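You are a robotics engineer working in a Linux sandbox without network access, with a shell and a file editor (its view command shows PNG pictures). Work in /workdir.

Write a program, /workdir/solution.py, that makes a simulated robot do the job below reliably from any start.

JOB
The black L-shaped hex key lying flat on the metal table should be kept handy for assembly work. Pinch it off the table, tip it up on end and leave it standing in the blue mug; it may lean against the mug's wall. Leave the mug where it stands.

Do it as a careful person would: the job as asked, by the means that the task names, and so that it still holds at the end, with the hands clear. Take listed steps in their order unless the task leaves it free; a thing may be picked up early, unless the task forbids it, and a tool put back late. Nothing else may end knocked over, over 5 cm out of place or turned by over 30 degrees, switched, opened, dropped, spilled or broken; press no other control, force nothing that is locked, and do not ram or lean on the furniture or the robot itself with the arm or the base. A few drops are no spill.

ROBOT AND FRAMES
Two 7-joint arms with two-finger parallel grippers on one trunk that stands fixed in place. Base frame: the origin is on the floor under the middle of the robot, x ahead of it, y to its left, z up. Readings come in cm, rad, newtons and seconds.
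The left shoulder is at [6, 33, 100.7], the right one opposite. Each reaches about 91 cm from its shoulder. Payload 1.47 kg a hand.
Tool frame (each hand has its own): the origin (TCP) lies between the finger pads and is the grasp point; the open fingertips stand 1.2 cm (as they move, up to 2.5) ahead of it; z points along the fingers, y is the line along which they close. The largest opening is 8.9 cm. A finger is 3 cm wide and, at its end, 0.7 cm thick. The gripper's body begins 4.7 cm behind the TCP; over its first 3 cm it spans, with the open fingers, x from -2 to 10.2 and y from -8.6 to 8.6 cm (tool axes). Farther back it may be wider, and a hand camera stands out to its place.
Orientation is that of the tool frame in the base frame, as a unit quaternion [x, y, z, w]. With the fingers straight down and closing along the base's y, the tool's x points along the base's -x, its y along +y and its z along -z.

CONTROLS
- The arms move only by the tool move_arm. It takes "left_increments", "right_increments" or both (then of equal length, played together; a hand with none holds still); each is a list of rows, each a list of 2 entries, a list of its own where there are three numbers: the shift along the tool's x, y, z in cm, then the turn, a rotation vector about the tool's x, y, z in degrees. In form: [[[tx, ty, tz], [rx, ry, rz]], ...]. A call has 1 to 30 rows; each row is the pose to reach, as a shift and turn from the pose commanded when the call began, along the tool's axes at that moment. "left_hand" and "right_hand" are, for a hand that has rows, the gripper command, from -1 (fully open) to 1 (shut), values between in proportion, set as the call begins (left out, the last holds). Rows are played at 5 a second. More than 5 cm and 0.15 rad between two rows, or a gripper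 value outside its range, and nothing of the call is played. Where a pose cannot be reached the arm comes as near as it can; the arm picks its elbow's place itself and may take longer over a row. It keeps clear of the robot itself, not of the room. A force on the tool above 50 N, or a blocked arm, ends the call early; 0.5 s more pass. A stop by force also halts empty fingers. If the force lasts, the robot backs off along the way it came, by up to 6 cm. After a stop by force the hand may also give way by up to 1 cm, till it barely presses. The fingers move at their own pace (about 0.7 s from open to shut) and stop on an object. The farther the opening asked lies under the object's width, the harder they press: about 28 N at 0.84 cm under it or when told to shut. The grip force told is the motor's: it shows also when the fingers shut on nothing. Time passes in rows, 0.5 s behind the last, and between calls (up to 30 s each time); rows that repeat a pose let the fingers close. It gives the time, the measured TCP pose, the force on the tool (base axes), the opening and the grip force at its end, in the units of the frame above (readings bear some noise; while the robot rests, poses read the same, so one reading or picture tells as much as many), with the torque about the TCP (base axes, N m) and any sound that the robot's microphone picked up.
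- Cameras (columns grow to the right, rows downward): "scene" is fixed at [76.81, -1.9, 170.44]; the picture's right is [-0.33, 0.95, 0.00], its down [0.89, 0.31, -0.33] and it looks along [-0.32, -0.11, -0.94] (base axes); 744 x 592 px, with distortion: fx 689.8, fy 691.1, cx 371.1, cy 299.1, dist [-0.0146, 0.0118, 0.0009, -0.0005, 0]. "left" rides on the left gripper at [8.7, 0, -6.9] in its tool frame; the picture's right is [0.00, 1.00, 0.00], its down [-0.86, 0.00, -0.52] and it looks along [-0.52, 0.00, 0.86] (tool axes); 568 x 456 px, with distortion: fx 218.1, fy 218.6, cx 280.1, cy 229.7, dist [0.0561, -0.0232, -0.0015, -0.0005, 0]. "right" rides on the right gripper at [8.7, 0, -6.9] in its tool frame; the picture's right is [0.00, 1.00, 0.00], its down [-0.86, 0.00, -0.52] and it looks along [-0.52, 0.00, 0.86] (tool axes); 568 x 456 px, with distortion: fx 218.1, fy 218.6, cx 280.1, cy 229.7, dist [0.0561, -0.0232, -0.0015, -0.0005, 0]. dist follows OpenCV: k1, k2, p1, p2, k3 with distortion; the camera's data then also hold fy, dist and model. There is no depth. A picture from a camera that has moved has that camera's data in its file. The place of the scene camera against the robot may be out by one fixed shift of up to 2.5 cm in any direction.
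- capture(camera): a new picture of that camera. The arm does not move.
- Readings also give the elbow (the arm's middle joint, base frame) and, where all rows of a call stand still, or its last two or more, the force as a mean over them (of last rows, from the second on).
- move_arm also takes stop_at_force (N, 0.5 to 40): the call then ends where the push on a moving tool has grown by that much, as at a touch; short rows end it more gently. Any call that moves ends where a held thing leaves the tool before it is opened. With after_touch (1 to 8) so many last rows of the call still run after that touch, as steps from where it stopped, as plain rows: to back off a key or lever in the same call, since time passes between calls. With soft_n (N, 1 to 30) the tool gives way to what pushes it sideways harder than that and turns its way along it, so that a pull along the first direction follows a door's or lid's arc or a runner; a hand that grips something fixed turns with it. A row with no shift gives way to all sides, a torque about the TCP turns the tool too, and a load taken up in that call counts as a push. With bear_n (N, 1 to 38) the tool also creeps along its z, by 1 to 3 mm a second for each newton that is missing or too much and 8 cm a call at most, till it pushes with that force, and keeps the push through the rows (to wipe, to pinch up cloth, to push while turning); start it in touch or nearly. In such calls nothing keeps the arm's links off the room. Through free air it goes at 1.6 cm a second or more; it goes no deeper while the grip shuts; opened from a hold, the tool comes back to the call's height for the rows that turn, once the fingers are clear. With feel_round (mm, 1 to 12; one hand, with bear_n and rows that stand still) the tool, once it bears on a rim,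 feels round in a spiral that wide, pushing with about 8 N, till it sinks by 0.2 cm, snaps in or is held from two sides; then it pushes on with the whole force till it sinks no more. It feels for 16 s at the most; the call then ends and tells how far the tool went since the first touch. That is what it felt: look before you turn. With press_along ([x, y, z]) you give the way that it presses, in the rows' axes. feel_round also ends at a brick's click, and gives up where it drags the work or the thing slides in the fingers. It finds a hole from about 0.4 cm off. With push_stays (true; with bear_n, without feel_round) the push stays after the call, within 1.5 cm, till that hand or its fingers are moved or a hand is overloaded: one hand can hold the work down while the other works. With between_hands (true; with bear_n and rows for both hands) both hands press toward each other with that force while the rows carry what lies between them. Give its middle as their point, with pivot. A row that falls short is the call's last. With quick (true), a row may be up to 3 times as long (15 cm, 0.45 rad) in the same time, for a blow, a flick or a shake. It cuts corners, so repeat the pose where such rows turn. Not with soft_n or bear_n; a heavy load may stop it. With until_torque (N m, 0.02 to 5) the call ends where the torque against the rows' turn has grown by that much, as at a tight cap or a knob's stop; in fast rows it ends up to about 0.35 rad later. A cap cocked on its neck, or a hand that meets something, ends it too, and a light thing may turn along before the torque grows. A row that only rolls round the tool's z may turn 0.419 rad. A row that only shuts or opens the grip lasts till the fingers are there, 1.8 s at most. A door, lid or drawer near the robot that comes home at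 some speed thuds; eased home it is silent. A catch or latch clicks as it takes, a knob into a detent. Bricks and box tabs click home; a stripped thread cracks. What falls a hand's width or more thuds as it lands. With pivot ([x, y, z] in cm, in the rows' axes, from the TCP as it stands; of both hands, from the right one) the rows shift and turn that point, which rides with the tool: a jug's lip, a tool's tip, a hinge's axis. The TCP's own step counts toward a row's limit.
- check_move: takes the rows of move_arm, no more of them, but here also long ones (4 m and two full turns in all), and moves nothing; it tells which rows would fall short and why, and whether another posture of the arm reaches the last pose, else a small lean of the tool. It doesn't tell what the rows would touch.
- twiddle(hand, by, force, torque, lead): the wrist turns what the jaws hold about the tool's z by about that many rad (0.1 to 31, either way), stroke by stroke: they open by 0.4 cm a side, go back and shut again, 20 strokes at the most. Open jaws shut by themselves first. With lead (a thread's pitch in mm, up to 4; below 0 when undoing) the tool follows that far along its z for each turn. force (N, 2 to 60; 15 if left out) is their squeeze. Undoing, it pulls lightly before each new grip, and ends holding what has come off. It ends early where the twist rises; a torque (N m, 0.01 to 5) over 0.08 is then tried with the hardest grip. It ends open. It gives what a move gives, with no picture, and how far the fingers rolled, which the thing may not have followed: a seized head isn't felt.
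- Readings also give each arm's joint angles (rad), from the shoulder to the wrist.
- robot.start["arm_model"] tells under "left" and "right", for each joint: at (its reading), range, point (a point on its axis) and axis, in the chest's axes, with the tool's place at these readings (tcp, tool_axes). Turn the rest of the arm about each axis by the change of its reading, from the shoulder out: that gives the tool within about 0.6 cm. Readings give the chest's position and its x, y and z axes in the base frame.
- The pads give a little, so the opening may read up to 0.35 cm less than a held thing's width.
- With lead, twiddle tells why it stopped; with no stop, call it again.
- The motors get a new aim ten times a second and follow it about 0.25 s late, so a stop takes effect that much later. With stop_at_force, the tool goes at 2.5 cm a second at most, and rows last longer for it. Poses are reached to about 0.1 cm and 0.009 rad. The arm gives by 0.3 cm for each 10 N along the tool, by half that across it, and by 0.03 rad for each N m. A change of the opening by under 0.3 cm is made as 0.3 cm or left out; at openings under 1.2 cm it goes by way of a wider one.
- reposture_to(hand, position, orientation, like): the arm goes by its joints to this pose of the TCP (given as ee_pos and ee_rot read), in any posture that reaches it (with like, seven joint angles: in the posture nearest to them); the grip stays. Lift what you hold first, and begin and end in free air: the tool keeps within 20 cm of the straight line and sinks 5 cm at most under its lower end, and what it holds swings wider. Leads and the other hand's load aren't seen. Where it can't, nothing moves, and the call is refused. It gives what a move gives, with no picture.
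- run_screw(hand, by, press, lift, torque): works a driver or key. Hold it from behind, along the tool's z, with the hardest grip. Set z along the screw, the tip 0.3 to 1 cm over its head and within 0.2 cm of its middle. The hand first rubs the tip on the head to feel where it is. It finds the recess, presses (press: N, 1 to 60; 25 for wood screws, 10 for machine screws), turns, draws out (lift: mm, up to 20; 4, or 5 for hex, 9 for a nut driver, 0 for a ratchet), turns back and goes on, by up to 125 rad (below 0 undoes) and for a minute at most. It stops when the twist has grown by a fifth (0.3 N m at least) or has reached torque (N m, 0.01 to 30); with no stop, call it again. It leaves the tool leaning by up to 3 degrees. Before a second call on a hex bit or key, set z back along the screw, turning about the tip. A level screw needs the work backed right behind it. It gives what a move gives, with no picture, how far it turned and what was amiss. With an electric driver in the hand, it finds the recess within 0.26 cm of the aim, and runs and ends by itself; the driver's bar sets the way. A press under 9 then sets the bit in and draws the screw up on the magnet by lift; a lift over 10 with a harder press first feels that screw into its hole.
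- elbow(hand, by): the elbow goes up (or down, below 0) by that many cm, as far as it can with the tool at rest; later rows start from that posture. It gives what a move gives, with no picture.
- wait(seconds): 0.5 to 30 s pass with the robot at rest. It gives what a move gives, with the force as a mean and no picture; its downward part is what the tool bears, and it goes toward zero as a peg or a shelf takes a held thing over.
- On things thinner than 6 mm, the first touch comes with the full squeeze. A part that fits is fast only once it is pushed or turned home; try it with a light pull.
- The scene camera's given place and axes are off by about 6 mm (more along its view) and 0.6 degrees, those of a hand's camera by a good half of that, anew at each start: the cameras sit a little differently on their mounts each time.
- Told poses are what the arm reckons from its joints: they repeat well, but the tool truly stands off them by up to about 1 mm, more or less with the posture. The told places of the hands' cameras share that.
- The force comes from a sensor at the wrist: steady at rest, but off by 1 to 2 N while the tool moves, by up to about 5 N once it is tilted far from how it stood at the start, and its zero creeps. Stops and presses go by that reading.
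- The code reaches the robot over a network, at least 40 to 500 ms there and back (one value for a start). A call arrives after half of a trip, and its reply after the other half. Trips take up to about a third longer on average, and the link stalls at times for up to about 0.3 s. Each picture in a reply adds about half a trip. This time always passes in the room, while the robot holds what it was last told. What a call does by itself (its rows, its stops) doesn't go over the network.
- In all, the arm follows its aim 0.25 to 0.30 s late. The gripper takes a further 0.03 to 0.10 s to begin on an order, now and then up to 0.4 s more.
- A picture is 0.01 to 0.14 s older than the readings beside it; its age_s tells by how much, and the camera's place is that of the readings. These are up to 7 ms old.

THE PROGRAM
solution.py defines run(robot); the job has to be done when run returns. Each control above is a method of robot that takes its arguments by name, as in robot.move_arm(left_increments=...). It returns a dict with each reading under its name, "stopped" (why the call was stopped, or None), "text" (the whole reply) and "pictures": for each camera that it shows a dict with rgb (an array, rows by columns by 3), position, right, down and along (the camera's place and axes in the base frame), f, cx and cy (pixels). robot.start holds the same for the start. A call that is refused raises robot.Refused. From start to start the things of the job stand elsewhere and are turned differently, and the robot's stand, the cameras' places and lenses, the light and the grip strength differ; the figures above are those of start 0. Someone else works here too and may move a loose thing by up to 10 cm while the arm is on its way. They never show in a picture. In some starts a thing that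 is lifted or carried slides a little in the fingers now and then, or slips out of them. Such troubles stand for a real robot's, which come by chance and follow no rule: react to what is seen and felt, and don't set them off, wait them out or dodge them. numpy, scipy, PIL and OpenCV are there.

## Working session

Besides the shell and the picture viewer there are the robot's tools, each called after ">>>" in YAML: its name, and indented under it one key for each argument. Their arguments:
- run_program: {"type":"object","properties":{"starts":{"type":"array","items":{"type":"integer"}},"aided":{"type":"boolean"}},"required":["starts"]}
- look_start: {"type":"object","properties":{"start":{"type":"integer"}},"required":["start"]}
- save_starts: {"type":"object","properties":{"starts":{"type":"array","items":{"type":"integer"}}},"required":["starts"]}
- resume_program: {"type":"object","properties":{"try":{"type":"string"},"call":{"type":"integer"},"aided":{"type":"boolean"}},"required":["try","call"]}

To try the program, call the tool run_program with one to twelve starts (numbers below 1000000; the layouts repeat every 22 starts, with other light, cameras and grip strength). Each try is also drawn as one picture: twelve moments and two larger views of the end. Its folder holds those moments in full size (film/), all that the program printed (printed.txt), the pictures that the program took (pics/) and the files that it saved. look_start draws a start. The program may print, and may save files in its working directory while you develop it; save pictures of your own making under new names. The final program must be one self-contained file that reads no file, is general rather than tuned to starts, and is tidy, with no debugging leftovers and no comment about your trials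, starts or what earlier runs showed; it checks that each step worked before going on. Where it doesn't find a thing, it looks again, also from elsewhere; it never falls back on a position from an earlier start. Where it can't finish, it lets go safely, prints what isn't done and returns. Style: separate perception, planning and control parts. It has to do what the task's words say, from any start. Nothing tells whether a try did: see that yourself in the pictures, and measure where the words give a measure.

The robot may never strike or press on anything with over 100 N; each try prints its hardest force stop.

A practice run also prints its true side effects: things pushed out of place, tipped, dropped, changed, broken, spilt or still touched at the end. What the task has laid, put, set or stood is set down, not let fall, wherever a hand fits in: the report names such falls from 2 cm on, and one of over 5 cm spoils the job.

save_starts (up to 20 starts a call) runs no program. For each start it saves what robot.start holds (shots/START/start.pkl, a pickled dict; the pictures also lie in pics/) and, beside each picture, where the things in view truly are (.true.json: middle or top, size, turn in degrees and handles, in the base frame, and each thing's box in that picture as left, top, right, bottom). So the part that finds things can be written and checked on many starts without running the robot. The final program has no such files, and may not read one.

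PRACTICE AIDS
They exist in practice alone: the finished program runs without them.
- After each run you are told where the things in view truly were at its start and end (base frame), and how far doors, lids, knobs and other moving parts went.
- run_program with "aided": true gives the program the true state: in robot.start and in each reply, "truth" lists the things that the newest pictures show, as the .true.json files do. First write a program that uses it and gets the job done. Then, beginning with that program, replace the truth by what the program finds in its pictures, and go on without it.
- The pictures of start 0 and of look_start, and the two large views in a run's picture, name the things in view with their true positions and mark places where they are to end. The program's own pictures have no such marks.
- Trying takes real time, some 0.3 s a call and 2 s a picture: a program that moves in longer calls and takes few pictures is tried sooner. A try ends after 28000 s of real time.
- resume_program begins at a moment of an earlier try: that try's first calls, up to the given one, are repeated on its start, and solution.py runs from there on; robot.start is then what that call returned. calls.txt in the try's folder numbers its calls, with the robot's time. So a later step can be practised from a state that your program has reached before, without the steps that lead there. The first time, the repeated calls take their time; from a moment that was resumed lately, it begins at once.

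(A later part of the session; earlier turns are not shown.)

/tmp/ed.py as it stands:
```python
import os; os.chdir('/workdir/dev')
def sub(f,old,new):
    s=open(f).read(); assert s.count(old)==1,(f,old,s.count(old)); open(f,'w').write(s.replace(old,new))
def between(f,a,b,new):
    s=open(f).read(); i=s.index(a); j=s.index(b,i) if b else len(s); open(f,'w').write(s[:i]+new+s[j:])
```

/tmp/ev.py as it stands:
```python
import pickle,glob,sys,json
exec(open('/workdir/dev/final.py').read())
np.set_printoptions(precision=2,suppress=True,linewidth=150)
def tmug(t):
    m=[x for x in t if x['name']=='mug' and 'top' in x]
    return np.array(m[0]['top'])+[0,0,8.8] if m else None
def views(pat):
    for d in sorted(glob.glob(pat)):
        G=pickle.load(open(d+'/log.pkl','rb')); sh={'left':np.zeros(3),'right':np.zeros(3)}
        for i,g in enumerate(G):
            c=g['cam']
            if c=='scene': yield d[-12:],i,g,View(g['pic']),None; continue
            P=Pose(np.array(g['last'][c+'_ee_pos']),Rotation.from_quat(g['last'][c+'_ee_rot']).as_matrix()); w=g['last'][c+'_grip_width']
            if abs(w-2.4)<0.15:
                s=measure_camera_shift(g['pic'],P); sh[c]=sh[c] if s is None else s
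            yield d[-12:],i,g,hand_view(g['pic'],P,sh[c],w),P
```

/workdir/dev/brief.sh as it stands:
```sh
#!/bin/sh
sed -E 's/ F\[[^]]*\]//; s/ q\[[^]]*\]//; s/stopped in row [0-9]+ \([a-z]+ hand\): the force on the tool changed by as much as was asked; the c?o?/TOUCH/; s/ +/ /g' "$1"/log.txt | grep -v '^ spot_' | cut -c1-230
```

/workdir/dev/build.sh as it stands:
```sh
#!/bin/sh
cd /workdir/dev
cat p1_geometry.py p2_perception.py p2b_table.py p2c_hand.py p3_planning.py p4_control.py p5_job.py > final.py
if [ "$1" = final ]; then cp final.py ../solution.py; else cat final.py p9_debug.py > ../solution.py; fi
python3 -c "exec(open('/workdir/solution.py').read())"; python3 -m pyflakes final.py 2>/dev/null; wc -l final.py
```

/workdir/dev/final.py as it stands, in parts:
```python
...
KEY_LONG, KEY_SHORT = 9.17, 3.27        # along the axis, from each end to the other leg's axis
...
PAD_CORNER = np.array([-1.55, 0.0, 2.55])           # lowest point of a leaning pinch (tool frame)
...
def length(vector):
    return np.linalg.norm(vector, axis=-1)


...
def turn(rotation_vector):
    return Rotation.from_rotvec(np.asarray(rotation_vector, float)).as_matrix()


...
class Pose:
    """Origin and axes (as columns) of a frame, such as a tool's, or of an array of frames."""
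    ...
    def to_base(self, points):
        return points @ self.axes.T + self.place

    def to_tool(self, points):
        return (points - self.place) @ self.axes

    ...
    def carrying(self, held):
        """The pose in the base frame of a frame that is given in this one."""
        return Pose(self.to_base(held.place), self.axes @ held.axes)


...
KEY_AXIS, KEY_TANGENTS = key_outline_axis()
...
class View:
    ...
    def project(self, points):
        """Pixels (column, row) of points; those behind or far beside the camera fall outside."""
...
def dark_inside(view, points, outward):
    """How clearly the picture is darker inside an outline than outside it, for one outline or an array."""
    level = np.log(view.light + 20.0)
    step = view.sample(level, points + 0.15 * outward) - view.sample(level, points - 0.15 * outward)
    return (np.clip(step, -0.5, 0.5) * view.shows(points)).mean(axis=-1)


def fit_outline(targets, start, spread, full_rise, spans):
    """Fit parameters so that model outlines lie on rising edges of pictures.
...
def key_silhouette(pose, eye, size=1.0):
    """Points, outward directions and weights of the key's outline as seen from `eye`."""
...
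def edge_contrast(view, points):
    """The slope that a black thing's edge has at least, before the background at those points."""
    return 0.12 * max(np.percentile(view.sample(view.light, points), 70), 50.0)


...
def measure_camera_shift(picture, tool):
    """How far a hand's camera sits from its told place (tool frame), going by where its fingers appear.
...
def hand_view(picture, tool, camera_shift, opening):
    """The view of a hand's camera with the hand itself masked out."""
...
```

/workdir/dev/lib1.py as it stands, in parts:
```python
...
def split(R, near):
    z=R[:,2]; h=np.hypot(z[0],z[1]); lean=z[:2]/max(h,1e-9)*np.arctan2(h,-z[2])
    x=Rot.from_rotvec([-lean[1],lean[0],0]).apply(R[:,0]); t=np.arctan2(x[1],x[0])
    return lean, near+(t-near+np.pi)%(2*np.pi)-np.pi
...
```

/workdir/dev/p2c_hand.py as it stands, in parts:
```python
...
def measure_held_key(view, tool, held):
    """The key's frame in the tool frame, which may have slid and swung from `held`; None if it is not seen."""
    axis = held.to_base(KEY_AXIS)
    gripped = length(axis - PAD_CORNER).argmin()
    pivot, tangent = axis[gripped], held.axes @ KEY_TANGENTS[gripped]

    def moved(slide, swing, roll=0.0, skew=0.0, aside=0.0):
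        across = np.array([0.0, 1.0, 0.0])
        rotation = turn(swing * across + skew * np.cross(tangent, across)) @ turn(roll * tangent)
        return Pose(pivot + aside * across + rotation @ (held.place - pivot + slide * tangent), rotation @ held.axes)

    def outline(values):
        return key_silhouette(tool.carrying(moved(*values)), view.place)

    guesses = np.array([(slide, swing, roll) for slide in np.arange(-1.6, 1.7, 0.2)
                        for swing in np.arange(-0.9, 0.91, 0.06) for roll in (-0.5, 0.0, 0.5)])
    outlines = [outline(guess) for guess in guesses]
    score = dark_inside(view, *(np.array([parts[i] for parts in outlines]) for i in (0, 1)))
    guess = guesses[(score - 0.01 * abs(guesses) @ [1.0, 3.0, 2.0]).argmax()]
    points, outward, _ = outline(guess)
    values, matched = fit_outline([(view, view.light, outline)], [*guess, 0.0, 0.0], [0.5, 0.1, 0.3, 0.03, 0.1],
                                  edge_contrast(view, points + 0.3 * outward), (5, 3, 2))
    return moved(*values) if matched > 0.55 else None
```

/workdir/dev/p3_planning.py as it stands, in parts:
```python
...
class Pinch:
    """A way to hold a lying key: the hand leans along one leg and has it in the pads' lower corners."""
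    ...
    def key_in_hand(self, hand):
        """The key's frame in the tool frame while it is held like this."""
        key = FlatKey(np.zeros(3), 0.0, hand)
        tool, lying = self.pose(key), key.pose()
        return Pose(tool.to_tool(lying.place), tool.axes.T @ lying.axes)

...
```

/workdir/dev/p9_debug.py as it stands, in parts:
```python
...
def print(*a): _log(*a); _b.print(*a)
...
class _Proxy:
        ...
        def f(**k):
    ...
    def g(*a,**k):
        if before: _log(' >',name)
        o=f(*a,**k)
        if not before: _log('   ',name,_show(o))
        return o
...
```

```bash
cd /workdir; dev/brief.sh runs/009_start13 | cut -c1-200 | head -150
```

```text
 > survey
 5 repo l n0 f -> [ 39. , 55.5,115.7] w8.88 KEY [79.7, 6.7, 85.3] y-75.0 t0 z[85.0, 85.6] MUG [63.8, -51.5]
 7 move l n4 f -> [ 39. , 55.5,115.7] w2.35 KEY [79.7, 6.7, 85.3] y-75.0 t0 z[85.0, 85.6] MUG [63.8, -51.5]
 10 move r n15 f -> [ 42.6,-42.4,113.1] w8.88 KEY [79.7, 6.7, 85.3] y-75.0 t0 z[85.0, 85.6] MUG [63.8, -51.5]
 14 move r n14 f -> [ 40.2,-51. ,113.6] w8.88 KEY [79.7, 6.7, 85.3] y-75.0 t0 z[85.0, 85.6] MUG [63.8, -51.5]
 18 move r n14 f -> [ 39. ,-55.6,115.7] w8.88 KEY [79.7, 6.7, 85.3] y-75.0 t0 z[85.0, 85.6] MUG [63.8, -51.5]
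 18 repo r n0 f -> [ 39. ,-55.6,115.7] w8.88 KEY [79.7, 6.7, 85.3] y-75.0 t0 z[85.0, 85.6] MUG [63.8, -51.5]
 20 move r n4 f -> [ 39. ,-55.6,115.7] w2.35 KEY [79.7, 6.7, 85.3] y-75.0 t0 z[85.0, 85.6] MUG [63.8, -51.5]
 pic 0 scene KEY [79.7, 6.7, 85.3] y-75.0 t0 z[85.0, 85.6] MUG [63.8, -51.5]
 measure_key key([79.3, 6.4,85.3],-74,1) 1.0
 measure_mug [ 65.46 -51.65 94.5 ] 0.83
 measure_mug [ 67.89 -39.79 94.5 ] 0.09
 > approach
 best_pinch left(5.3,0.0,f0,p45)
 27 move l n14 f -> [ 59.4, 33.2,108.4] w2.35 KEY [79.7, 6.7, 85.3] y-75.0 t0 z[85.0, 85.6] MUG [63.8, -51.5]
 30 move l n13 f -> [ 77.5, 13.2,101.9] w2.35 KEY [79.7, 6.7, 85.3] y-75.0 t0 z[85.0, 85.6] MUG [63.8, -51.5]
 pic 1 left KEY [79.7, 6.7, 85.3] y-75.0 t0 z[85.0, 85.6] MUG [63.8, -51.5]
 measure_camera_shift [ 0.09 -0.11 -0.4 ]
 measure_key key([78.4, 6.3,85.3],-75,1) 1.0
 pic 2 scene KEY [79.7, 6.7, 85.3] y-75.0 t0 z[85.0, 85.6] MUG [63.8, -51.5]
 measure_mug [ 64.49 -51.81 94.5 ] 0.83
 measure_mug [ 66.89 -39.89 94.5 ] 0.08
 best_pinch left(5.3,0.0,f0,p45)
 > pinch_key
 37 move l n4 f -> [ 78.2, 6.4,101.8] w2.35 KEY [79.7, 6.7, 85.3] y-75.0 t0 z[85.0, 85.6] MUG [63.8, -51.5]
 41 move l n20 f4.0 -> [78.3, 6.3,91.9] w2.35 KEY [79.7, 6.7, 85.3] y-75.0 t0 z[85.0, 85.6] MUG [63.8, -51.5]
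 42 move l n3 f4.0 -> [78.4, 6.3,90.4] w2.35 KEY [79.7, 6.7, 85.3] y-75.0 t0 z[85.0, 85.6] MUG [63.8, -51.5]
 pic 3 left KEY [79.7, 6.7, 85.3] y-75.0 t0 z[85.0, 85.6] MUG [63.8, -51.5]
 measure_camera_shift [ 0.09 -0.12 -0.42]
 measure_key key([78.3, 6.4,85.3],-75,1) 1.0
 track_key key([78.3, 6.4,85.3],-75,1)
 44 move l n2 f -> [78.3, 6.3,89.8] w2.35 KEY [79.7, 6.7, 85.3] y-75.0 t0 z[85.0, 85.6] MUG [63.8, -51.5]
 46 move l n3 f4.0 -> [78.3, 6.5,88.6] w2.35 KEY [79.7, 6.7, 85.3] y-75.0 t0 z[85.0, 85.6] MUG [63.8, -51.5]
 48 move l n14 f2.0 -> [78.3, 6.5,87.9] w2.35 TOUCH KEY [79.7, 6.7, 85.3] y-75.0 t0 z[85.0, 85.6] MUG [63.8, -51.5]
 lower 0.02
 50 move l n4 f -> [78.3, 6.4,87.9] w0.72 KEY [79.7, 6.7, 85.3] y-75.0 t0 z[85.0, 85.6] MUG [63.8, -51.5]
 52 move l n6 f -> [78.3, 6.4,91.4] w0.00 KEY [79.7, 7.8, 86.2] y-58.0 t11 z[84.9, 87.4] MUG [63.8, -51.5]
Setback: the key is not in the fingers.
 > survey
 53 move l n17 f -> [78.3, 6.5,92. ] w0.00 stopped in row 1 (left hand): the held thing left the tool; the commanded pose is now the KEY [79.8, 8.0, 85.3] y-58.0 t0 z[85.0, 85.6] MUG [63.8, -51.5]
 57 move l n20 f10.0 -> [ 77.1, 6.9,101.7] w0.00 KEY [79.8, 8.0, 85.3] y-58.0 t0 z[85.0, 85.6] MUG [63.8, -51.5]
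 61 move l n14 f10.0 -> [ 76.1, 7.3,108.5] w0.00 KEY [79.8, 8.0, 85.3] y-58.0 t0 z[85.0, 85.6] MUG [63.8, -51.5]
 64 repo l n0 f -> [ 39.1, 55.6,115.7] w0.00 KEY [79.8, 8.0, 85.3] y-58.0 t0 z[85.0, 85.6] MUG [63.8, -51.5]
 66 move l n4 f -> [ 39. , 55.6,115.7] w2.40 KEY [79.8, 8.0, 85.3] y-58.0 t0 z[85.0, 85.6] MUG [63.8, -51.5]
 67 move r n4 f -> [ 39. ,-55.6,115.7] w2.35 KEY [79.8, 8.0, 85.3] y-58.0 t0 z[85.0, 85.6] MUG [63.8, -51.5]
 pic 4 scene KEY [79.8, 8.0, 85.3] y-58.0 t0 z[85.0, 85.6] MUG [63.8, -51.5]
 measure_key key([78.5, 7.1,85.3],-57,1) 1.0
 measure_mug [ 64.49 -51.81 94.5 ] 0.84
 measure_mug [ 66.58 -39.85 94.5 ] 0.07
 > approach
 best_pinch left(5.3,0.0,f0,p35)
 75 move l n14 f -> [ 58.1, 32.9,108.3] w2.40 KEY [79.8, 8.0, 85.3] y-58.0 t0 z[85.0, 85.6] MUG [63.8, -51.5]
 79 move l n13 f -> [ 75. , 12.6,101.9] w2.40 KEY [79.8, 8.0, 85.3] y-58.0 t0 z[85.0, 85.6] MUG [63.8, -51.5]
 pic 5 left KEY [79.8, 8.0, 85.3] y-58.0 t0 z[85.0, 85.6] MUG [63.8, -51.5]
 measure_camera_shift [-0.02 -0.13 -0.38]
 measure_key key([78.5, 7.2,85.3],-58,1) 1.0
 pic 6 scene KEY [79.8, 8.0, 85.3] y-58.0 t0 z[85.0, 85.6] MUG [63.8, -51.5]
 measure_mug [ 64.48 -51.81 94.5 ] 0.83
 measure_mug [ 67.04 -39.95 94.5 ] 0.09
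 best_pinch left(5.3,0.0,f0,p35)
 > pinch_key
 83 move l n4 f -> [ 78.8, 6.8,102.1] w2.40 KEY [79.8, 8.0, 85.3] y-58.0 t0 z[85.0, 85.6] MUG [63.8, -51.5]
 89 move l n20 f4.0 -> [78.8, 6.7,92.5] w2.40 KEY [79.8, 8.0, 85.3] y-58.0 t0 z[85.0, 85.6] MUG [63.8, -51.5]
 90 move l n4 f4.0 -> [78.8, 6.7,90.4] w2.40 KEY [79.8, 8.0, 85.3] y-58.0 t0 z[85.0, 85.6] MUG [63.8, -51.5]
 pic 7 left KEY [79.8, 8.0, 85.3] y-58.0 t0 z[85.0, 85.6] MUG [63.8, -51.5]
 measure_camera_shift [-0.01 -0.11 -0.38]
 measure_key key([78.5, 7.3,85.3],-58,1) 1.0
 track_key key([78.5, 7.3,85.3],-58,1)
 92 move l n1 f -> [78.8, 6.9,90.1] w2.40 KEY [79.8, 8.0, 85.3] y-58.0 t0 z[85.0, 85.6] MUG [63.8, -51.5]
 93 move l n3 f4.0 -> [78.7, 6.8,88.6] w2.40 KEY [79.8, 8.0, 85.3] y-58.0 t0 z[85.0, 85.6] MUG [63.8, -51.5]
 95 move l n14 f2.0 -> [78.8, 6.8,88. ] w2.40 TOUCH KEY [79.8, 8.0, 85.3] y-58.0 t0 z[85.0, 85.6] MUG [63.8, -51.5]
 lower 0.04
 97 move l n4 f -> [78.8, 6.8,88. ] w0.72 KEY [79.7, 7.9, 85.3] y-58.0 t0 z[85.0, 85.6] MUG [63.8, -51.5]
 99 move l n6 f -> [78.7, 6.8,91.5] w0.72 KEY [79.7, 7.9, 88.8] y-58.0 t0 z[88.5, 89.1] MUG [63.8, -51.5]
 > lay_down
 pic 8 scene KEY [79.7, 7.9, 88.8] y-58.0 t0 z[88.5, 89.1] MUG [63.8, -51.5]
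 measure_mug [ 64.49 -51.81 94.5 ] 0.84
 measure_mug [ 67.02 -39.93 94.5 ] 0.09
 106 move l n19 f -> [78. , 7.5,91.5] w0.72 KEY [77.6, 9.0, 88.8] y0.0 t0 z[88.5, 89.1] MUG [63.8, -51.5]
 108 move l n6 f4.0 -> [78. , 7.5,88.5] w0.72 KEY [77.6, 8.9, 85.9] y0.0 t0 z[85.5, 86.2] MUG [63.8, -51.5]
 111 move l n14 f2.5 -> [78. , 7.5,88. ] w0.72 TOUCH KEY [77.6, 8.9, 85.3] y0.0 t0 z[85.0, 85.6] MUG [63.8, -51.5]
 lower 0.03
 112 move l n4 f -> [78. , 7.5,88. ] w2.40 KEY [77.6, 8.9, 85.3] y0.0 t0 z[85.0, 85.6] MUG [63.8, -51.5]
 115 move l n10 f -> [ 78. , 7.6,102. ] w2.40 KEY [77.6, 8.9, 85.3] y0.0 t0 z[85.0, 85.6] MUG [63.8, -51.5]
 > approach
 best_pinch right(1.6,0.0,f0,p45)
 121 move l n15 f -> [ 57.5, 32.7,109.1] w2.40 KEY [77.6, 8.9, 85.3] y0.0 t0 z[85.0, 85.6] MUG [63.8, -51.5]
 125 move l n14 f -> [ 38.9, 55.6,115.7] w2.40 KEY [77.6, 8.9, 85.3] y0.0 t0 z[85.0, 85.6] MUG [63.8, -51.5]
 127 repo l n0 f -> [ 39. , 55.5,115.6] w2.40 KEY [77.6, 8.9, 85.3] y0.0 t0 z[85.0, 85.6] MUG [63.8, -51.5]
 131 move r n16 f -> [ 52.8,-24. ,108.7] w2.35 KEY [77.6, 8.9, 85.3] y0.0 t0 z[85.0, 85.6] MUG [63.8, -51.5]
 135 move r n16 f -> [ 66.8, 7.5,102.1] w2.35 KEY [77.6, 8.9, 85.3] y0.0 t0 z[85.0, 85.6] MUG [63.8, -51.5]
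 pic 9 right KEY [77.6, 8.9, 85.3] y0.0 t0 z[85.0, 85.6]
 measure_camera_shift [ 0.35 -0.27 0.03]
 measure_key key([77.4, 7.4,85.3],0,1) 1.0
 measure_mug [80.4 28.87 94.5 ] 0.08
 pic 10 scene KEY [77.6, 8.9, 85.3] y0.0 t0 z[85.0, 85.6]
 measure_mug [ 64.48 -51.81 94.5 ] 0.83
 measure_mug [ 66.55 -39.87 94.5 ] 0.06
 best_pinch right(1.6,0.0,f0,p45)
 > pinch_key
 141 move r n4 f -> [ 73.7, 7.5,102. ] w2.35 KEY [77.6, 8.9, 85.3] y0.0 t0 z[85.0, 85.6]
 145 move r n20 f4.0 -> [73.7, 7.4,92.2] w2.35 KEY [77.6, 8.9, 85.3] y0.0 t0 z[85.0, 85.6]
 147 move r n4 f4.0 -> [73.6, 7.4,90.4] w2.35 KEY [77.6, 8.9, 85.3] y0.0 t0 z[85.0, 85.6]
 pic 11 right KEY [77.6, 8.9, 85.3] y0.0 t0 z[85.0, 85.6]
 measure_camera_shift [ 0.3 -0.25 -0. ]
 measure_key key([77.4, 7.4,85.3],-0,1) 1.0
 track_key key([77.4, 7.4,85.3],-0,1)
 149 move r n2 f -> [73.7, 7.5,90. ] w2.35 KEY [77.6, 8.9, 85.3] y0.0 t0 z[85.0, 85.6]
 150 move r n3 f4.0 -> [73.7, 7.4,88.6] w2.35 KEY [77.6, 8.9, 85.3] y0.0 t0 z[85.0, 85.6]
 153 move r n15 f2.0 -> [73.7, 7.4,87.8] w2.35 TOUCHKEY [77.6, 8.9, 85.3] y0.0 t0 z[85.0, 85.6]
 lower -0.05
 154 move r n4 f -> [73.7, 7.4,87.8] w0.72 KEY [77.6, 8.9, 85.3] y0.0 t0 z[85.0, 85.6]
 156 move r n6 f -> [73.7, 7.4,91.4] w0.72 KEY [77.6, 8.9, 88.9] y0.0 t0 z[88.6, 89.2]
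 > tip_up
 pic 12 right KEY [77.6, 8.9, 88.9] y0.0 t0 z[88.6, 89.2]
 measure_held_key pose([-2.51 -0.02 1.15] x[0.71 0. 0.7 ] y[ 0.03 -1. -0.03])
 pic 13 scene KEY [77.6, 8.9, 88.8] y0.0 t0 z[88.5, 89.2]
 measure_mug [ 64.48 -51.81 94.5 ] 0.84
 measure_mug [ 66.51 -39.85 94.5 ] 0.06
 162 move r n17 f -> [72.6, 2.9,94.1] w0.72 KEY [76.1, 4.0, 91.0] y-29.0 t51 z[87.1, 94.9]
 164 move r n17 f -> [71.8,-0.6,96.3] w0.00 stopped in row 10 (right hand): the held thing left the tool; the commanded pose is now th KEY [75.1, 7.7, 85.3] y-57.0 t0 z[85.0, 85.6]
Setback: the key is not in the fingers.
 > survey
 166 move l n4 f -> [ 39. , 55.6,115.7] w2.40 KEY [75.1, 7.7, 85.3] y-57.0 t0 z[85.0, 85.6]
 170 move r n16 f -> [ 56.3,-26.7,105.5] w0.00 KEY [75.1, 7.7, 85.3] y-57.0 t0 z[85.0, 85.6]
 174 move r n16 f -> [ 39.1,-55.6,115.7] w0.00 KEY [75.1, 7.7, 85.3] y-57.0 t0 z[85.0, 85.6]
 177 repo r n0 f -> [ 39. ,-55.6,115.7] w0.00 KEY [75.1, 7.7, 85.3] y-57.0 t0 z[85.0, 85.6]
 179 move r n4 f -> [ 39. ,-55.6,115.7] w2.40 KEY [75.1, 7.7, 85.3] y-57.0 t0 z[85.0, 85.6]
 pic 14 scene KEY [75.1, 7.7, 85.3] y-57.0 t0 z[85.0, 85.6]
 measure_key key([73.8, 6.8,85.3],-57,1) 1.0
 measure_mug [ 64.49 -51.81 94.5 ] 0.83
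 measure_mug [ 67.02 -39.94 94.5 ] 0.09
 > approach
 best_pinch left(5.3,0.0,f0,p35)
 185 move l n13 f -> [ 54.7, 34. ,108.9] w2.40 KEY [75.1, 7.7, 85.3] y-57.0 t0 z[85.0, 85.6]
 189 move l n13 f -> [ 70.2, 12.2,102.1] w2.40 KEY [75.1, 7.7, 85.3] y-57.0 t0 z[85.0, 85.6]
 pic 15 left KEY [75.1, 7.7, 85.3] y-57.0 t0 z[85.0, 85.6]
 measure_camera_shift [-0.02 -0.12 -0.34]
 measure_key key([73.8, 6.9,85.3],-57,1) 1.0
 pic 16 scene KEY [75.1, 7.7, 85.3] y-57.0 t0 z[85.0, 85.6]
 measure_mug [ 64.49 -51.81 94.5 ] 0.83
 measure_mug [ 67.03 -39.94 94.5 ] 0.09
 measure_mug [ 72.56 -51.37 94.5 ] 0.12
 best_pinch left(5.3,0.0,f0,p35)
 > pinch_key
 194 move l n4 f -> [ 74.2, 6.6,102. ] w2.40 KEY [75.1, 7.7, 85.3] y-57.0 t0 z[85.0, 85.6]
 198 move l n20 f4.0 -> [74.1, 6.4,92. ] w2.40 KEY [75.1, 7.7, 85.3] y-57.0 t0 z[85.0, 85.6]
 200 move l n3 f4.0 -> [74.1, 6.4,90.5] w2.40 KEY [75.1, 7.7, 85.3] y-57.0 t0 z[85.0, 85.6]
 pic 17 left KEY [75.1, 7.7, 85.3] y-57.0 t0 z[85.0, 85.6]
 measure_camera_shift [ 0.01 -0.11 -0.41]
```

```bash
cd /workdir; cat > /tmp/t8.py <<'EOF'
import re,glob
import numpy as np
for d in sorted(glob.glob('/workdir/runs/00[6-9]_*')):
    L=open(d+'/log.txt').read().split('\n'); st=None; out=[]; mug=None; cur=[]
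    for l in L:
        m=re.search(r'MUG \[([^]]*)\]',l)
        if m: mug=np.array([float(x) for x in m.group(1).split(',')])
        if l.startswith(' >'):
            st=l.split()[1]
            if st=='bring_to_mug': out.append('|')
        if l.strip().startswith('lower'): st=None
        if st=='bring_to_mug':
            if ' pic ' in l: out.append([None,-1,None])
            m=re.match(r'\s+measure_mug \[([^]]*)\] (\S+)',l)
            if m and float(m.group(2))>out[-1][1]: out[-1][0]=np.array([float(x) for x in m.group(1).split()])[:2]; out[-1][1]=float(m.group(2))
            m=re.match(r'\s+measure_held_key pose\(\[([^]]*)\] x\[([^]]*)\]',l)
            if m:
                p,x=[np.array([float(v) for v in g.split()]) for g in m.groups()]; out[-1][2]=p+9.17*x
    print(d[-11:],mug,' '.join(o if o=='|' else '%s m%.2f h%s'%(None if o[0] is None else np.round(o[0],2),o[1],None if o[2] is None else np.round(o[2],1)) for o in out))
EOF
python3 /tmp/t8.py | cut -c1-260
```

```text
Traceback (most recent call last):
  File "/tmp/t8.py", line 4, in <module>
    L=open(d+'/log.txt').read().split('\n'); st=None; out=[]; mug=None; cur=[]
      ~~~~^^^^^^^^^^^^^^
FileNotFoundError: [Errno 2] No such file or directory: '/workdir/runs/006_start0/log.txt'
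```

```bash
cd /workdir; ls runs/006_start0 runs/007_start4; sed -i 's/00\[6-9\]_/00[7-9]_/' /tmp/t8.py; python3 /tmp/t8.py | cut -c1-300
```

```text
runs/006_start0:
calls.txt
film
film.png
log.pkl
pics
printed.txt
solution.py

runs/007_start4:
calls.txt
film
film.png
log.pkl
pics
printed.txt
solution.pyTraceback (most recent call last):
  File "/tmp/t8.py", line 4, in <module>
    L=open(d+'/log.txt').read().split('\n'); st=None; out=[]; mug=None; cur=[]
      ~~~~^^^^^^^^^^^^^^
FileNotFoundError: [Errno 2] No such file or directory: '/workdir/runs/007_start10/log.txt'
```

```bash
cd /workdir; ls runs/*/log.txt | wc -l; sed -i "s#L=open(d+'/log.txt')#import os; L=open(d+('/log.txt' if os.path.exists(d+'/log.txt') else '/printed.txt'))#; s/00\[7-9\]_/00[6-9]_/" /tmp/t8.py; python3 /tmp/t8.py | cut -c1-300
```

```text
18
/006_start0 [ 61.6 -28.6] | [ 61.69 -28.47] m0.58 h[4.4 0.  7.2] [ 61.69 -28.54] m0.48 h[4.4 0.  7.2]
/006_start1 [87.   2.5] | [86.77  2.66] m0.35 h[ 5.2 -0.1  6.9] [86.56  2.71] m0.42 hNone [86.75  2.67] m0.39 h[ 5.2 -0.1  6.9] [86.75  2.66] m0.32 h[ 5.1 -0.1  6.9] [86.58  2.68] m0.45 hNone [86.74  2.69] m0.35 h[ 5.2 -0.2  7. ] [86.59  2.7 ] m0.41 hNone [86.75  2.67] m0.39 h[ 5.2 -0.2  7. ] [86.78
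/006_start2 [ 70.5 -26.4] | [ 70.47 -26.33] m0.72 h[3.9 0.2 6.9] [ 70.46 -26.29] m0.55 h[3.9 0.3 6.8]
/006_start3 [ 68.4 -50.1] | [ 68.41 -50.12] m0.75 hNone [ 68.46 -50.11] m0.85 hNone
007_start10 [ 73.1 -19.7] | [ 72.77 -19.8 ] m0.75 h[ 4.2 -0.   7.7] [ 72.78 -19.8 ] m0.74 h[ 4.2 -0.   7.7] [ 72.8  -19.77] m0.78 h[ 4.1 -0.   7.7] [ 72.78 -19.79] m0.79 h[ 4.1 -0.   7.7]
007_start11 [ 84.4 -25.7] | | | [ 84.39 -25.49] m0.81 h[4.1 0.3 7.1] [ 84.45 -25.5 ] m0.63 h[4.1 0.2 7. ] [ 84.43 -25.49] m0.69 h[4.  0.2 7. ] [ 84.47 -25.51] m0.66 h[4.1 0.2 7. ] [ 84.43 -25.49] m0.72 h[4.1 0.2 7. ]
/007_start4 [ 73.4 -20.6] | [ 73.48 -20.46] m0.59 h[5.2 0.1 7.2] [ 73.52 -20.49] m0.61 h[4.7 0.1 9.2] | [ 73.27 -20.88] m0.81 h[ 4.1 -0.1  7.6] [ 73.3  -20.89] m0.83 h[ 4.1 -0.1  7.7]
/007_start5 [ 60.9 -42.9] | [ 60.51 -43.01] m0.78 h[4.1 0.1 7.7] [ 60.55 -42.98] m0.73 h[4.1 0.1 7.7]
/007_start6 [ 62.3 -14.3] | [ 62.15 -14.21] m0.78 h[3.7 0.2 7.9] [ 62.15 -14.21] m0.78 h[3.8 0.3 7.6]
/007_start7 [ 72.4 -41.1] | [ 72.37 -41.28] m0.72 h[3.9 0.2 7.7] [ 72.36 -41.26] m0.73 h[3.9 0.1 7.8]
/007_start8 [76.7 10.9] | [76.57 10.98] m0.62 h[5.9 0.1 5.6] [76.6  10.98] m0.64 h[5.9 0.2 5.6]
/007_start9 [ 63.4 -16.5] | [ 63.4 -16.5] m0.87 h[4.  0.  7.9] [ 63.4  -16.53] m0.78 h[ 3.9 -0.   7.8]
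008_start12 [ 73.3 -20. ] | [ 73.04 -19.77] m0.72 h[5.5 0.1 6.7] [ 73.08 -19.79] m0.76 h[5.4 0.1 6.6]
008_start13 [ 63.8 -51.5] | [ 63.81 -51.62] m0.79 h[ 3.9 -0.1  7.7] [ 63.86 -51.63] m0.73 h[ 3.8 -0.1  7.7]
008_start14 [ 75.4 -38.9] | [ 74.98 -38.92] m0.73 h[4.  0.1 7.8] [ 74.98 -38.91] m0.75 h[4.2 0.1 7.7]
008_start15 [75.4 -9.6] | | [75.42 -9.55] m0.59 h[3.4 0.1 8.2] [75.43 -9.54] m0.60 h[3.4 0.1 8.2]
008_start16 [ 76.9 -28.8] | [ 76.88 -28.9 ] m0.74 h[ 3.9 -0.1  7.9] [ 76.88 -28.88] m0.73 h[ 3.9 -0.1  7.9]
008_start17 [ 77.1 -24.3] | [ 77.16 -24.34] m0.79 h[ 4.  -0.2  7.9] [ 77.13 -24.39] m0.77 h[ 3.9 -0.2  8. ]
008_start18 [63.7 10.3] | [63.5 10.4] m0.79 h[4.  0.  7.8] [63.5  10.37] m0.80 h[ 4.1 -0.   7.8]
008_start19 [68.7  4.8] | [68.67  4.82] m0.67 h[4.  0.  7.8] [68.72  4.84] m0.64 h[3.9 0.  7.8]
008_start20 [ 74.3 -31.3] | |
008_start21 [ 77.7 -20.5] | [ 77.33 -20.69] m0.80 h[3.5 0.2 8.6] [ 77.34 -20.67] m0.81 h[3.6 0.2 8.3] [ 77.36 -20.68] m0.80 h[3.6 0.1 8.3]
/009_start1 [87.   2.5] | [86.74  2.49] m0.59 h[ 5.2 -0.2  6.9] [86.72  2.48] m0.61 h[ 5.2 -0.1  6.9]
009_start11 [ 84.4 -25.7] | | [ 84.26 -25.51] m0.83 h[3.9 0.2 7.8] [ 84.28 -25.48] m0.76 h[3.9 0.2 7.8]
009_start13 [ 63.8 -51.5] |
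009_start15 [75.4 -9.6] | [75.44 -9.54] m0.70 h[3.5 0.2 8.3] [75.45 -9.52] m0.69 h[3.5 0.2 8.3]
009_start20 [ 74.3 -31.3] | [ 74.14 -31.1 ] m0.74 h[4.2 0.1 6.9] [ 74.15 -31.13] m0.74 h[4.3 0.1 6.4] [ 74.14 -31.13] m0.73 h[ 4.1 -0.   6.9] [ 74.16 -31.11] m0.74 h[4.2 0.1 6.9]
/009_start4 [ 73.4 -20.6] | [ 73.27 -20.61] m0.73 h[ 3.9 -0.1  7.1] [ 73.29 -20.61] m0.75 h[ 3.2 -0.   9.4] [ 73.24 -20.61] m0.74 h[ 3.2 -0.2  9.4]
/009_start8 [76.7 10.9] | [76.68 11.11] m0.71 h[4.1 0.2 6.7] [76.69 11.11] m0.64 h[4.1 0.2 6.7] [76.67 11.12] m0.65 h[4.1 0.1 6.7] [76.68 11.08] m0.65 h[3.4 0.  8.9] [76.62 11.06] m0.72 h[ 4.  -0.   7.2] [76.64 11.08] m0.72 h[4.2 0.2 6.7] | [76.67 11.1 ] m0.75 h[4.1 0.  7.6] [76.68 11.07] m0.74 h[4.
/009_start9 [ 63.4 -16.5] | [ 63.42 -16.47] m0.86 h[4.  0.  7.8] [ 63.42 -16.47] m0.85 h[ 4.  -0.   7.8]
```

```bash
cd /workdir; cat > /tmp/mk_held.py <<'EOF'
exec(open('/tmp/ev.py').read())
import re,os
D=[]
for d in sorted(glob.glob('/workdir/runs/00[6-9]_*')):
    L=open(d+('/log.txt' if os.path.exists(d+'/log.txt') else '/printed.txt')).read().split('\n'); pin={}; p=None; hand=1
    for l in L:
        m=re.search(r'best_pinch (\w+)\(([\d.]+),([\d.]+),f(-?\d+),p(\d+)\)',l)
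        if m: p=(m.group(1),float(m.group(2)),float(m.group(3)),np.radians(float(m.group(4))),np.radians(float(m.group(5))))
        m=re.search(r'track_key key\(.*,(-?1)\)',l)
        if m: hand=int(m.group(1))
        m=re.search(r' pic (\d+) ',l)
        if m: pin[int(m.group(1))]=(p,hand)
    sh={}
    G=pickle.load(open(d+'/log.pkl','rb')); sh={'left':np.zeros(3),'right':np.zeros(3)}
    for i,g in enumerate(G):
        c=g['cam']
        if c=='scene': continue
        P=Pose(np.array(g['last'][c+'_ee_pos']),Rotation.from_quat(g['last'][c+'_ee_rot']).as_matrix()); w=g['last'][c+'_grip_width']
        if abs(w-2.4)<0.15:
            s=measure_camera_shift(g['pic'],P); sh[c]=sh[c] if s is None else s
        if 0.35<w<1.0 and i in pin and pin[i][0] and pin[i][0][1]<3:
            k=[x for x in g['truth'] or [] if 'hex' in x['name']]
            D.append(dict(name=d[-11:]+':%d'%i,pic=g['pic'],place=P.place,axes=P.axes,sh=sh[c].copy(),w=w,pin=pin[i],key=k[0] if k else None))
pickle.dump(D,open('/tmp/held.pkl','wb')); print(len(D))
EOF
time python3 /tmp/mk_held.py
```

```text
136
real	1m15.004s
user	1m2.573s
sys	0m12.246s
```

```bash
cd /workdir; cat > /tmp/t9.py <<'EOF'
exec(open('/tmp/ev.py').read())
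import time
D=pickle.load(open('/tmp/held.pkl','rb'))
def local(view,tool,held,spread):
    axis = held.to_base(KEY_AXIS)
    gripped = length(axis - PAD_CORNER).argmin()
    pivot, tangent = axis[gripped], held.axes @ KEY_TANGENTS[gripped]
    def moved(slide, swing, roll=0.0, skew=0.0, aside=0.0):
        across = np.array([0.0, 1.0, 0.0])
        rotation = turn(swing * across + skew * np.cross(tangent, across)) @ turn(roll * tangent)
        return Pose(pivot + aside * across + rotation @ (held.place - pivot + slide * tangent), rotation @ held.axes)
    def outline(values):
        return key_silhouette(tool.carrying(moved(*values)), view.place)
    points, outward, _ = outline(np.zeros(3))
    return fit_outline([(view, view.light, outline)], np.zeros(5), spread, edge_contrast(view, points + 0.3 * outward), (5, 3, 2))
for spread in ([0.5,0.1,0.3,0.03,0.1],[0.1,0.02,0.1,0.03,0.1],[0.05,0.01,0.05,0.03,0.1]):
    R=[]
    for e in D:
        P=Pose(e['place'],e['axes']); v=hand_view(e['pic'],P,e['sh'],e['w']); held=Pinch(*e['pin'][0]).key_in_hand(e['pin'][1])
        x,m=local(v,P,held,spread); R.append([*x,m])
    R=np.array(R); print(spread,'\n mean',R.mean(0),'\n std',R.std(0),'\n max',abs(R).max(0),'\n matched pct',np.percentile(R[:,5],[0,2,5,10,25,50]))
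for e,r in zip(D,R):
    if r[5]<0.75 or abs(r[0])>0.3 or abs(r[1])>0.06: print(e['name'],r,e['pin'])
EOF
time python3 /tmp/t9.py
```

```text
[0.5, 0.1, 0.3, 0.03, 0.1] 
 mean [ 0.03 -0.01  0.04  0.    0.    0.86] 
 std [0.07 0.03 0.09 0.01 0.08 0.07] 
 max [0.24 0.18 0.54 0.03 0.23 0.98] 
 matched pct [0.67 0.69 0.71 0.74 0.83 0.87]
[0.1, 0.02, 0.1, 0.03, 0.1] 
 mean [ 0.03 -0.01  0.    0.   -0.    0.84] 
 std [0.07 0.01 0.05 0.01 0.08 0.09] 
 max [0.23 0.05 0.19 0.03 0.22 0.98] 
 matched pct [0.51 0.62 0.67 0.71 0.81 0.86]
[0.05, 0.01, 0.05, 0.03, 0.1] 
 mean [ 0.02 -0.   -0.    0.   -0.    0.82] 
 std [0.05 0.01 0.04 0.01 0.08 0.1 ] 
 max [0.17 0.03 0.17 0.03 0.22 0.98] 
 matched pct [0.51 0.55 0.59 0.69 0.79 0.85]
/006_start0:9 [ 0.   -0.   -0.01  0.02 -0.07  0.74] (('left', 1.6, 0.0, np.float64(0.0), np.float64(0.6981317007977318)), 1)
/006_start1:14 [-0.    0.    0.02  0.   -0.13  0.71] (('left', 1.1, 0.0, np.float64(0.0), np.float64(0.6108652381980153)), 1)
/006_start1:16 [ 0.04 -0.    0.01  0.   -0.13  0.66] (('left', 1.1, 0.0, np.float64(0.0), np.float64(0.6108652381980153)), 1)
/006_start1:19 [ 0.03  0.    0.02  0.   -0.13  0.69] (('left', 1.1, 0.0, np.float64(0.0), np.float64(0.6108652381980153)), 1)
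/006_start1:21 [ 0.03  0.    0.01 -0.   -0.15  0.72] (('left', 1.1, 0.0, np.float64(0.0), np.float64(0.6108652381980153)), 1)
/006_start1:22 [ 0.01 -0.    0.01  0.   -0.11  0.7 ] (('left', 1.1, 0.0, np.float64(0.0), np.float64(0.6108652381980153)), 1)
/006_start1:29 [ 0.06 -0.    0.    0.01  0.01  0.74] (('left', 1.1, 0.0, np.float64(0.0), np.float64(0.6108652381980153)), 1)
/006_start3:5 [-0.05 -0.    0.   -0.    0.05  0.74] (('right', 1.6, 0.0, np.float64(0.0), np.float64(0.7853981633974483)), 1)
/007_start4:9 [ 0.03 -0.   -0.03  0.02  0.    0.7 ] (('left', 1.1, 0.0, np.float64(0.0), np.float64(0.6108652381980153)), 1)
/007_start4:10 [ 0.07 -0.01 -0.04  0.02 -0.01  0.66] (('left', 1.1, 0.0, np.float64(0.0), np.float64(0.6108652381980153)), 1)
/007_start6:8 [-0.05 -0.01 -0.    0.03  0.06  0.71] (('left', 1.6, 0.0, np.float64(0.0), np.float64(0.7853981633974483)), 1)
008_start12:6 [ 0.07  0.01  0.06  0.03 -0.12  0.64] (('left', 1.1, 0.0, np.float64(0.0), np.float64(0.6108652381980153)), 1)
008_start15:21 [-0.1  -0.02 -0.11  0.01  0.06  0.6 ] (('left', 1.6, 0.0, np.float64(0.0), np.float64(0.7853981633974483)), 1)
008_start15:22 [-0.07 -0.02 -0.12  0.01  0.05  0.6 ] (('left', 1.6, 0.0, np.float64(0.0), np.float64(0.7853981633974483)), 1)
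008_start19:5 [ 0.01 -0.   -0.    0.01 -0.03  0.73] (('left', 1.6, 0.0, np.float64(0.0), np.float64(0.7853981633974483)), 1)
008_start21:4 [ 0.03 -0.    0.01  0.01  0.06  0.56] (('right', 1.6, 0.0, np.float64(0.0), np.float64(0.7853981633974483)), 1)
008_start21:5 [ 0.11 -0.    0.01  0.01  0.09  0.56] (('right', 1.6, 0.0, np.float64(0.0), np.float64(0.7853981633974483)), 1)
008_start21:6 [0.09 0.   0.01 0.01 0.06 0.51] (('right', 1.6, 0.0, np.float64(0.0), np.float64(0.7853981633974483)), 1)
009_start13:26 [-0.01 -0.02 -0.14  0.   -0.04  0.56] (('right', 1.6, 0.0, np.float64(0.0), np.float64(0.7853981633974483)), 1)
009_start13:28 [-0.03 -0.03 -0.17 -0.01 -0.1   0.73] (('right', 1.6, 0.0, np.float64(0.0), np.float64(0.7853981633974483)), 1)
009_start15:18 [-0.02 -0.02 -0.14  0.02  0.05  0.56] (('left', 1.6, 0.0, np.float64(0.0), np.float64(0.7853981633974483)), 1)
009_start15:19 [ 0.07 -0.02 -0.14  0.02  0.1   0.53] (('left', 1.6, 0.0, np.float64(0.0), np.float64(0.7853981633974483)), 1)
009_start15:20 [ 0.06 -0.02 -0.14  0.01  0.09  0.53] (('left', 1.6, 0.0, np.float64(0.0), np.float64(0.7853981633974483)), 1)
009_start20:20 [ 0.05 -0.    0.03  0.    0.07  0.72] (('right', 2.1, 0.0, np.float64(0.0), np.float64(0.6981317007977318)), -1)
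009_start20:21 [ 0.01  0.    0.02 -0.01  0.09  0.69] (('right', 2.1, 0.0, np.float64(0.0), np.float64(0.6981317007977318)), -1)
009_start20:22 [-0.03  0.   -0.01 -0.01  0.04  0.66] (('right', 2.1, 0.0, np.float64(0.0), np.float64(0.6981317007977318)), -1)
real	0m25.447s
user	0m25.460s
sys	0m0.168s
```

```bash
cd /workdir; cat > /tmp/e1.py <<'EOF'
exec(open('/tmp/ed.py').read())
between('p2c_hand.py','    guesses = np.array([(slide, swing, roll)',None,'''    def fit(guess):
        points, outward, _ = outline(guess)
        return fit_outline([(view, view.light, outline)], [*guess, 0.0, 0.0], [0.2, 0.04, 0.3, 0.03, 0.1],
                           edge_contrast(view, points + 0.3 * outward), (5, 3, 2))

    # A slide and a swing can look much alike, so another pose counts only if it matches clearly better.
    values, matched = fit(np.zeros(3))
    if matched < 0.8:
        guesses = np.array([(slide, swing, roll) for slide in np.arange(-1.6, 1.7, 0.2)
                            for swing in np.arange(-0.9, 0.91, 0.06) for roll in (-0.5, 0.0, 0.5)])
        outlines = [outline(guess) for guess in guesses]
        score = dark_inside(view, *(np.array([parts[i] for parts in outlines]) for i in (0, 1)))
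        other_values, other_matched = fit(guesses[(score - 0.02 * abs(guesses) @ [1.0, 4.0, 2.0]).argmax()])
        if other_matched > matched + 0.12:
            values, matched = other_values, other_matched
    return moved(*values) if matched > 0.55 else None


''')
EOF
python3 /tmp/e1.py; dev/build.sh; cat > /tmp/t10.py <<'EOF'
exec(open('/tmp/ev.py').read())
import time
from multiprocessing import Pool
D=pickle.load(open('/tmp/held.pkl','rb'))
H=np.array([KEY_LONG,0,0])
def job(a):
    e,(sl,sw)=a
    P=Pose(e['place'],e['axes']); v=hand_view(e['pic'],P,e['sh'],e['w']); true=Pinch(*e['pin'][0]).key_in_hand(e['pin'][1])
    piv=true.to_base(np.array([e['pin'][0][1],0,0])); R=turn([0,sw,0])
    held=Pose(piv+R@(true.place-piv+sl*true.axes[:,0]),R@true.axes)
    t=time.process_time(); h=measure_held_key(v,P,held); t=time.process_time()-t
    return (np.nan if h is None else length(h.to_base(H)-true.to_base(H))),t
for pert in ((0,0),(0.5,0),(-0.5,0),(-1.0,0),(0,0.15),(0,-0.3),(-0.5,0.2)):
    DD=D if pert==(0,0) else D[::4]
    R=np.array(Pool(2).map(job,[(e,pert) for e in DD]))
    print(pert,'none',np.isnan(R[:,0]).sum(),'of',len(R),'err pct',np.nanpercentile(R[:,0],[50,75,90,97,100]),'time',R[:,1].mean(),R[:,1].max())
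    if pert==(0,0): print([(e['name'],r[0].round(2)) for e,r in zip(D,R) if not r[0]<0.6])
EOF
time python3 /tmp/t10.py
```

```text
1316 final.py
(0, 0) none 0 of 136 err pct [0.15 0.19 0.33 0.69 0.79] time 0.1391935277352942 0.7657202609999993
[('008_start15:21', np.float64(0.61)), ('008_start15:22', np.float64(0.77)), ('008_start21:5', np.float64(0.68)), ('008_start21:6', np.float64(0.69)), ('009_start15:18', np.float64(0.79)), ('009_start15:19', np.float64(0.74)), ('009_start15:20', np.float64(0.72))]
(0.5, 0) none 0 of 34 err pct [0.14 0.28 0.61 0.93 2.03] time 0.18763823652941178 0.53350709
(-0.5, 0) none 0 of 34 err pct [0.15 0.28 0.49 0.71 0.9 ] time 0.28332556241176476 0.577679066
(-1.0, 0) none 0 of 34 err pct [0.17 0.31 0.43 0.69 0.89] time 0.5493577575882352 0.7445632349999998
(0, 0.15) none 0 of 34 err pct [0.38 0.61 0.81 1.27 1.78] time 0.411324327117647 0.7411057460000001
(0, -0.3) none 0 of 34 err pct [0.31 1.58 2.26 3.08 3.15] time 0.5241404999411766 0.7680224850000013
(-0.5, 0.2) none 0 of 34 err pct [0.19 0.46 1.53 1.8  2.04] time 0.4895800719117646 0.7378890150000004
real	0m58.755s
user	1m48.025s
sys	0m0.972s
```

```bash
cd /workdir; cat > /tmp/t11.py <<'EOF'
exec(open('/tmp/ev.py').read())
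D={e['name']:e for e in pickle.load(open('/tmp/held.pkl','rb'))}
out=[]
for n in ('008_start15:22','008_start21:5','009_start15:19','009_start13:26'):
    e=D[n]; P=Pose(e['place'],e['axes']); v=hand_view(e['pic'],P,e['sh'],e['w']); held=Pinch(*e['pin'][0]).key_in_hand(e['pin'][1])
    h=measure_held_key(v,P,held); im=cv2.resize(np.ascontiguousarray(e['pic']['rgb'][...,::-1]),None,fx=4,fy=4)
    for hh,c in ((held,(0,255,0)),(h,(0,0,255))):
        for p in v.project(key_silhouette(P.carrying(hh),v.place)[0]): cv2.circle(im,tuple(((p+0.5)*4).astype(int)),1,c,-1)
    out.append(im[450:1150,880:1360]); print(n,e['sh'],e['key'] and (P.to_tool(np.array(e['key']['centre'])),e['key']['tilt']),held.to_base(np.array([4.75,1.47,0])))
cv2.imwrite('/tmp/a.png',np.hstack(out))
EOF
python3 /tmp/t11.py
```

```text
008_start15:22 [-0.19 -0.35 -0.32] (array([ 0.83, -1.43,  4.66]), 90) [ 0.9  -1.47  4.55]
008_start21:5 [ 0.28 -0.42 -0.96] (array([ 1.17, -1.18,  4.46]), 76) [ 0.9  -1.47  4.55]
009_start15:19 [-0.18 -0.29 -0.24] (array([ 0.79, -1.44,  4.77]), 90) [ 0.9  -1.47  4.55]
009_start13:26 [ 0.3  -0.28  0.08] (array([ 0.67, -1.48,  4.77]), 6) [ 0.9  -1.47  4.55]
```

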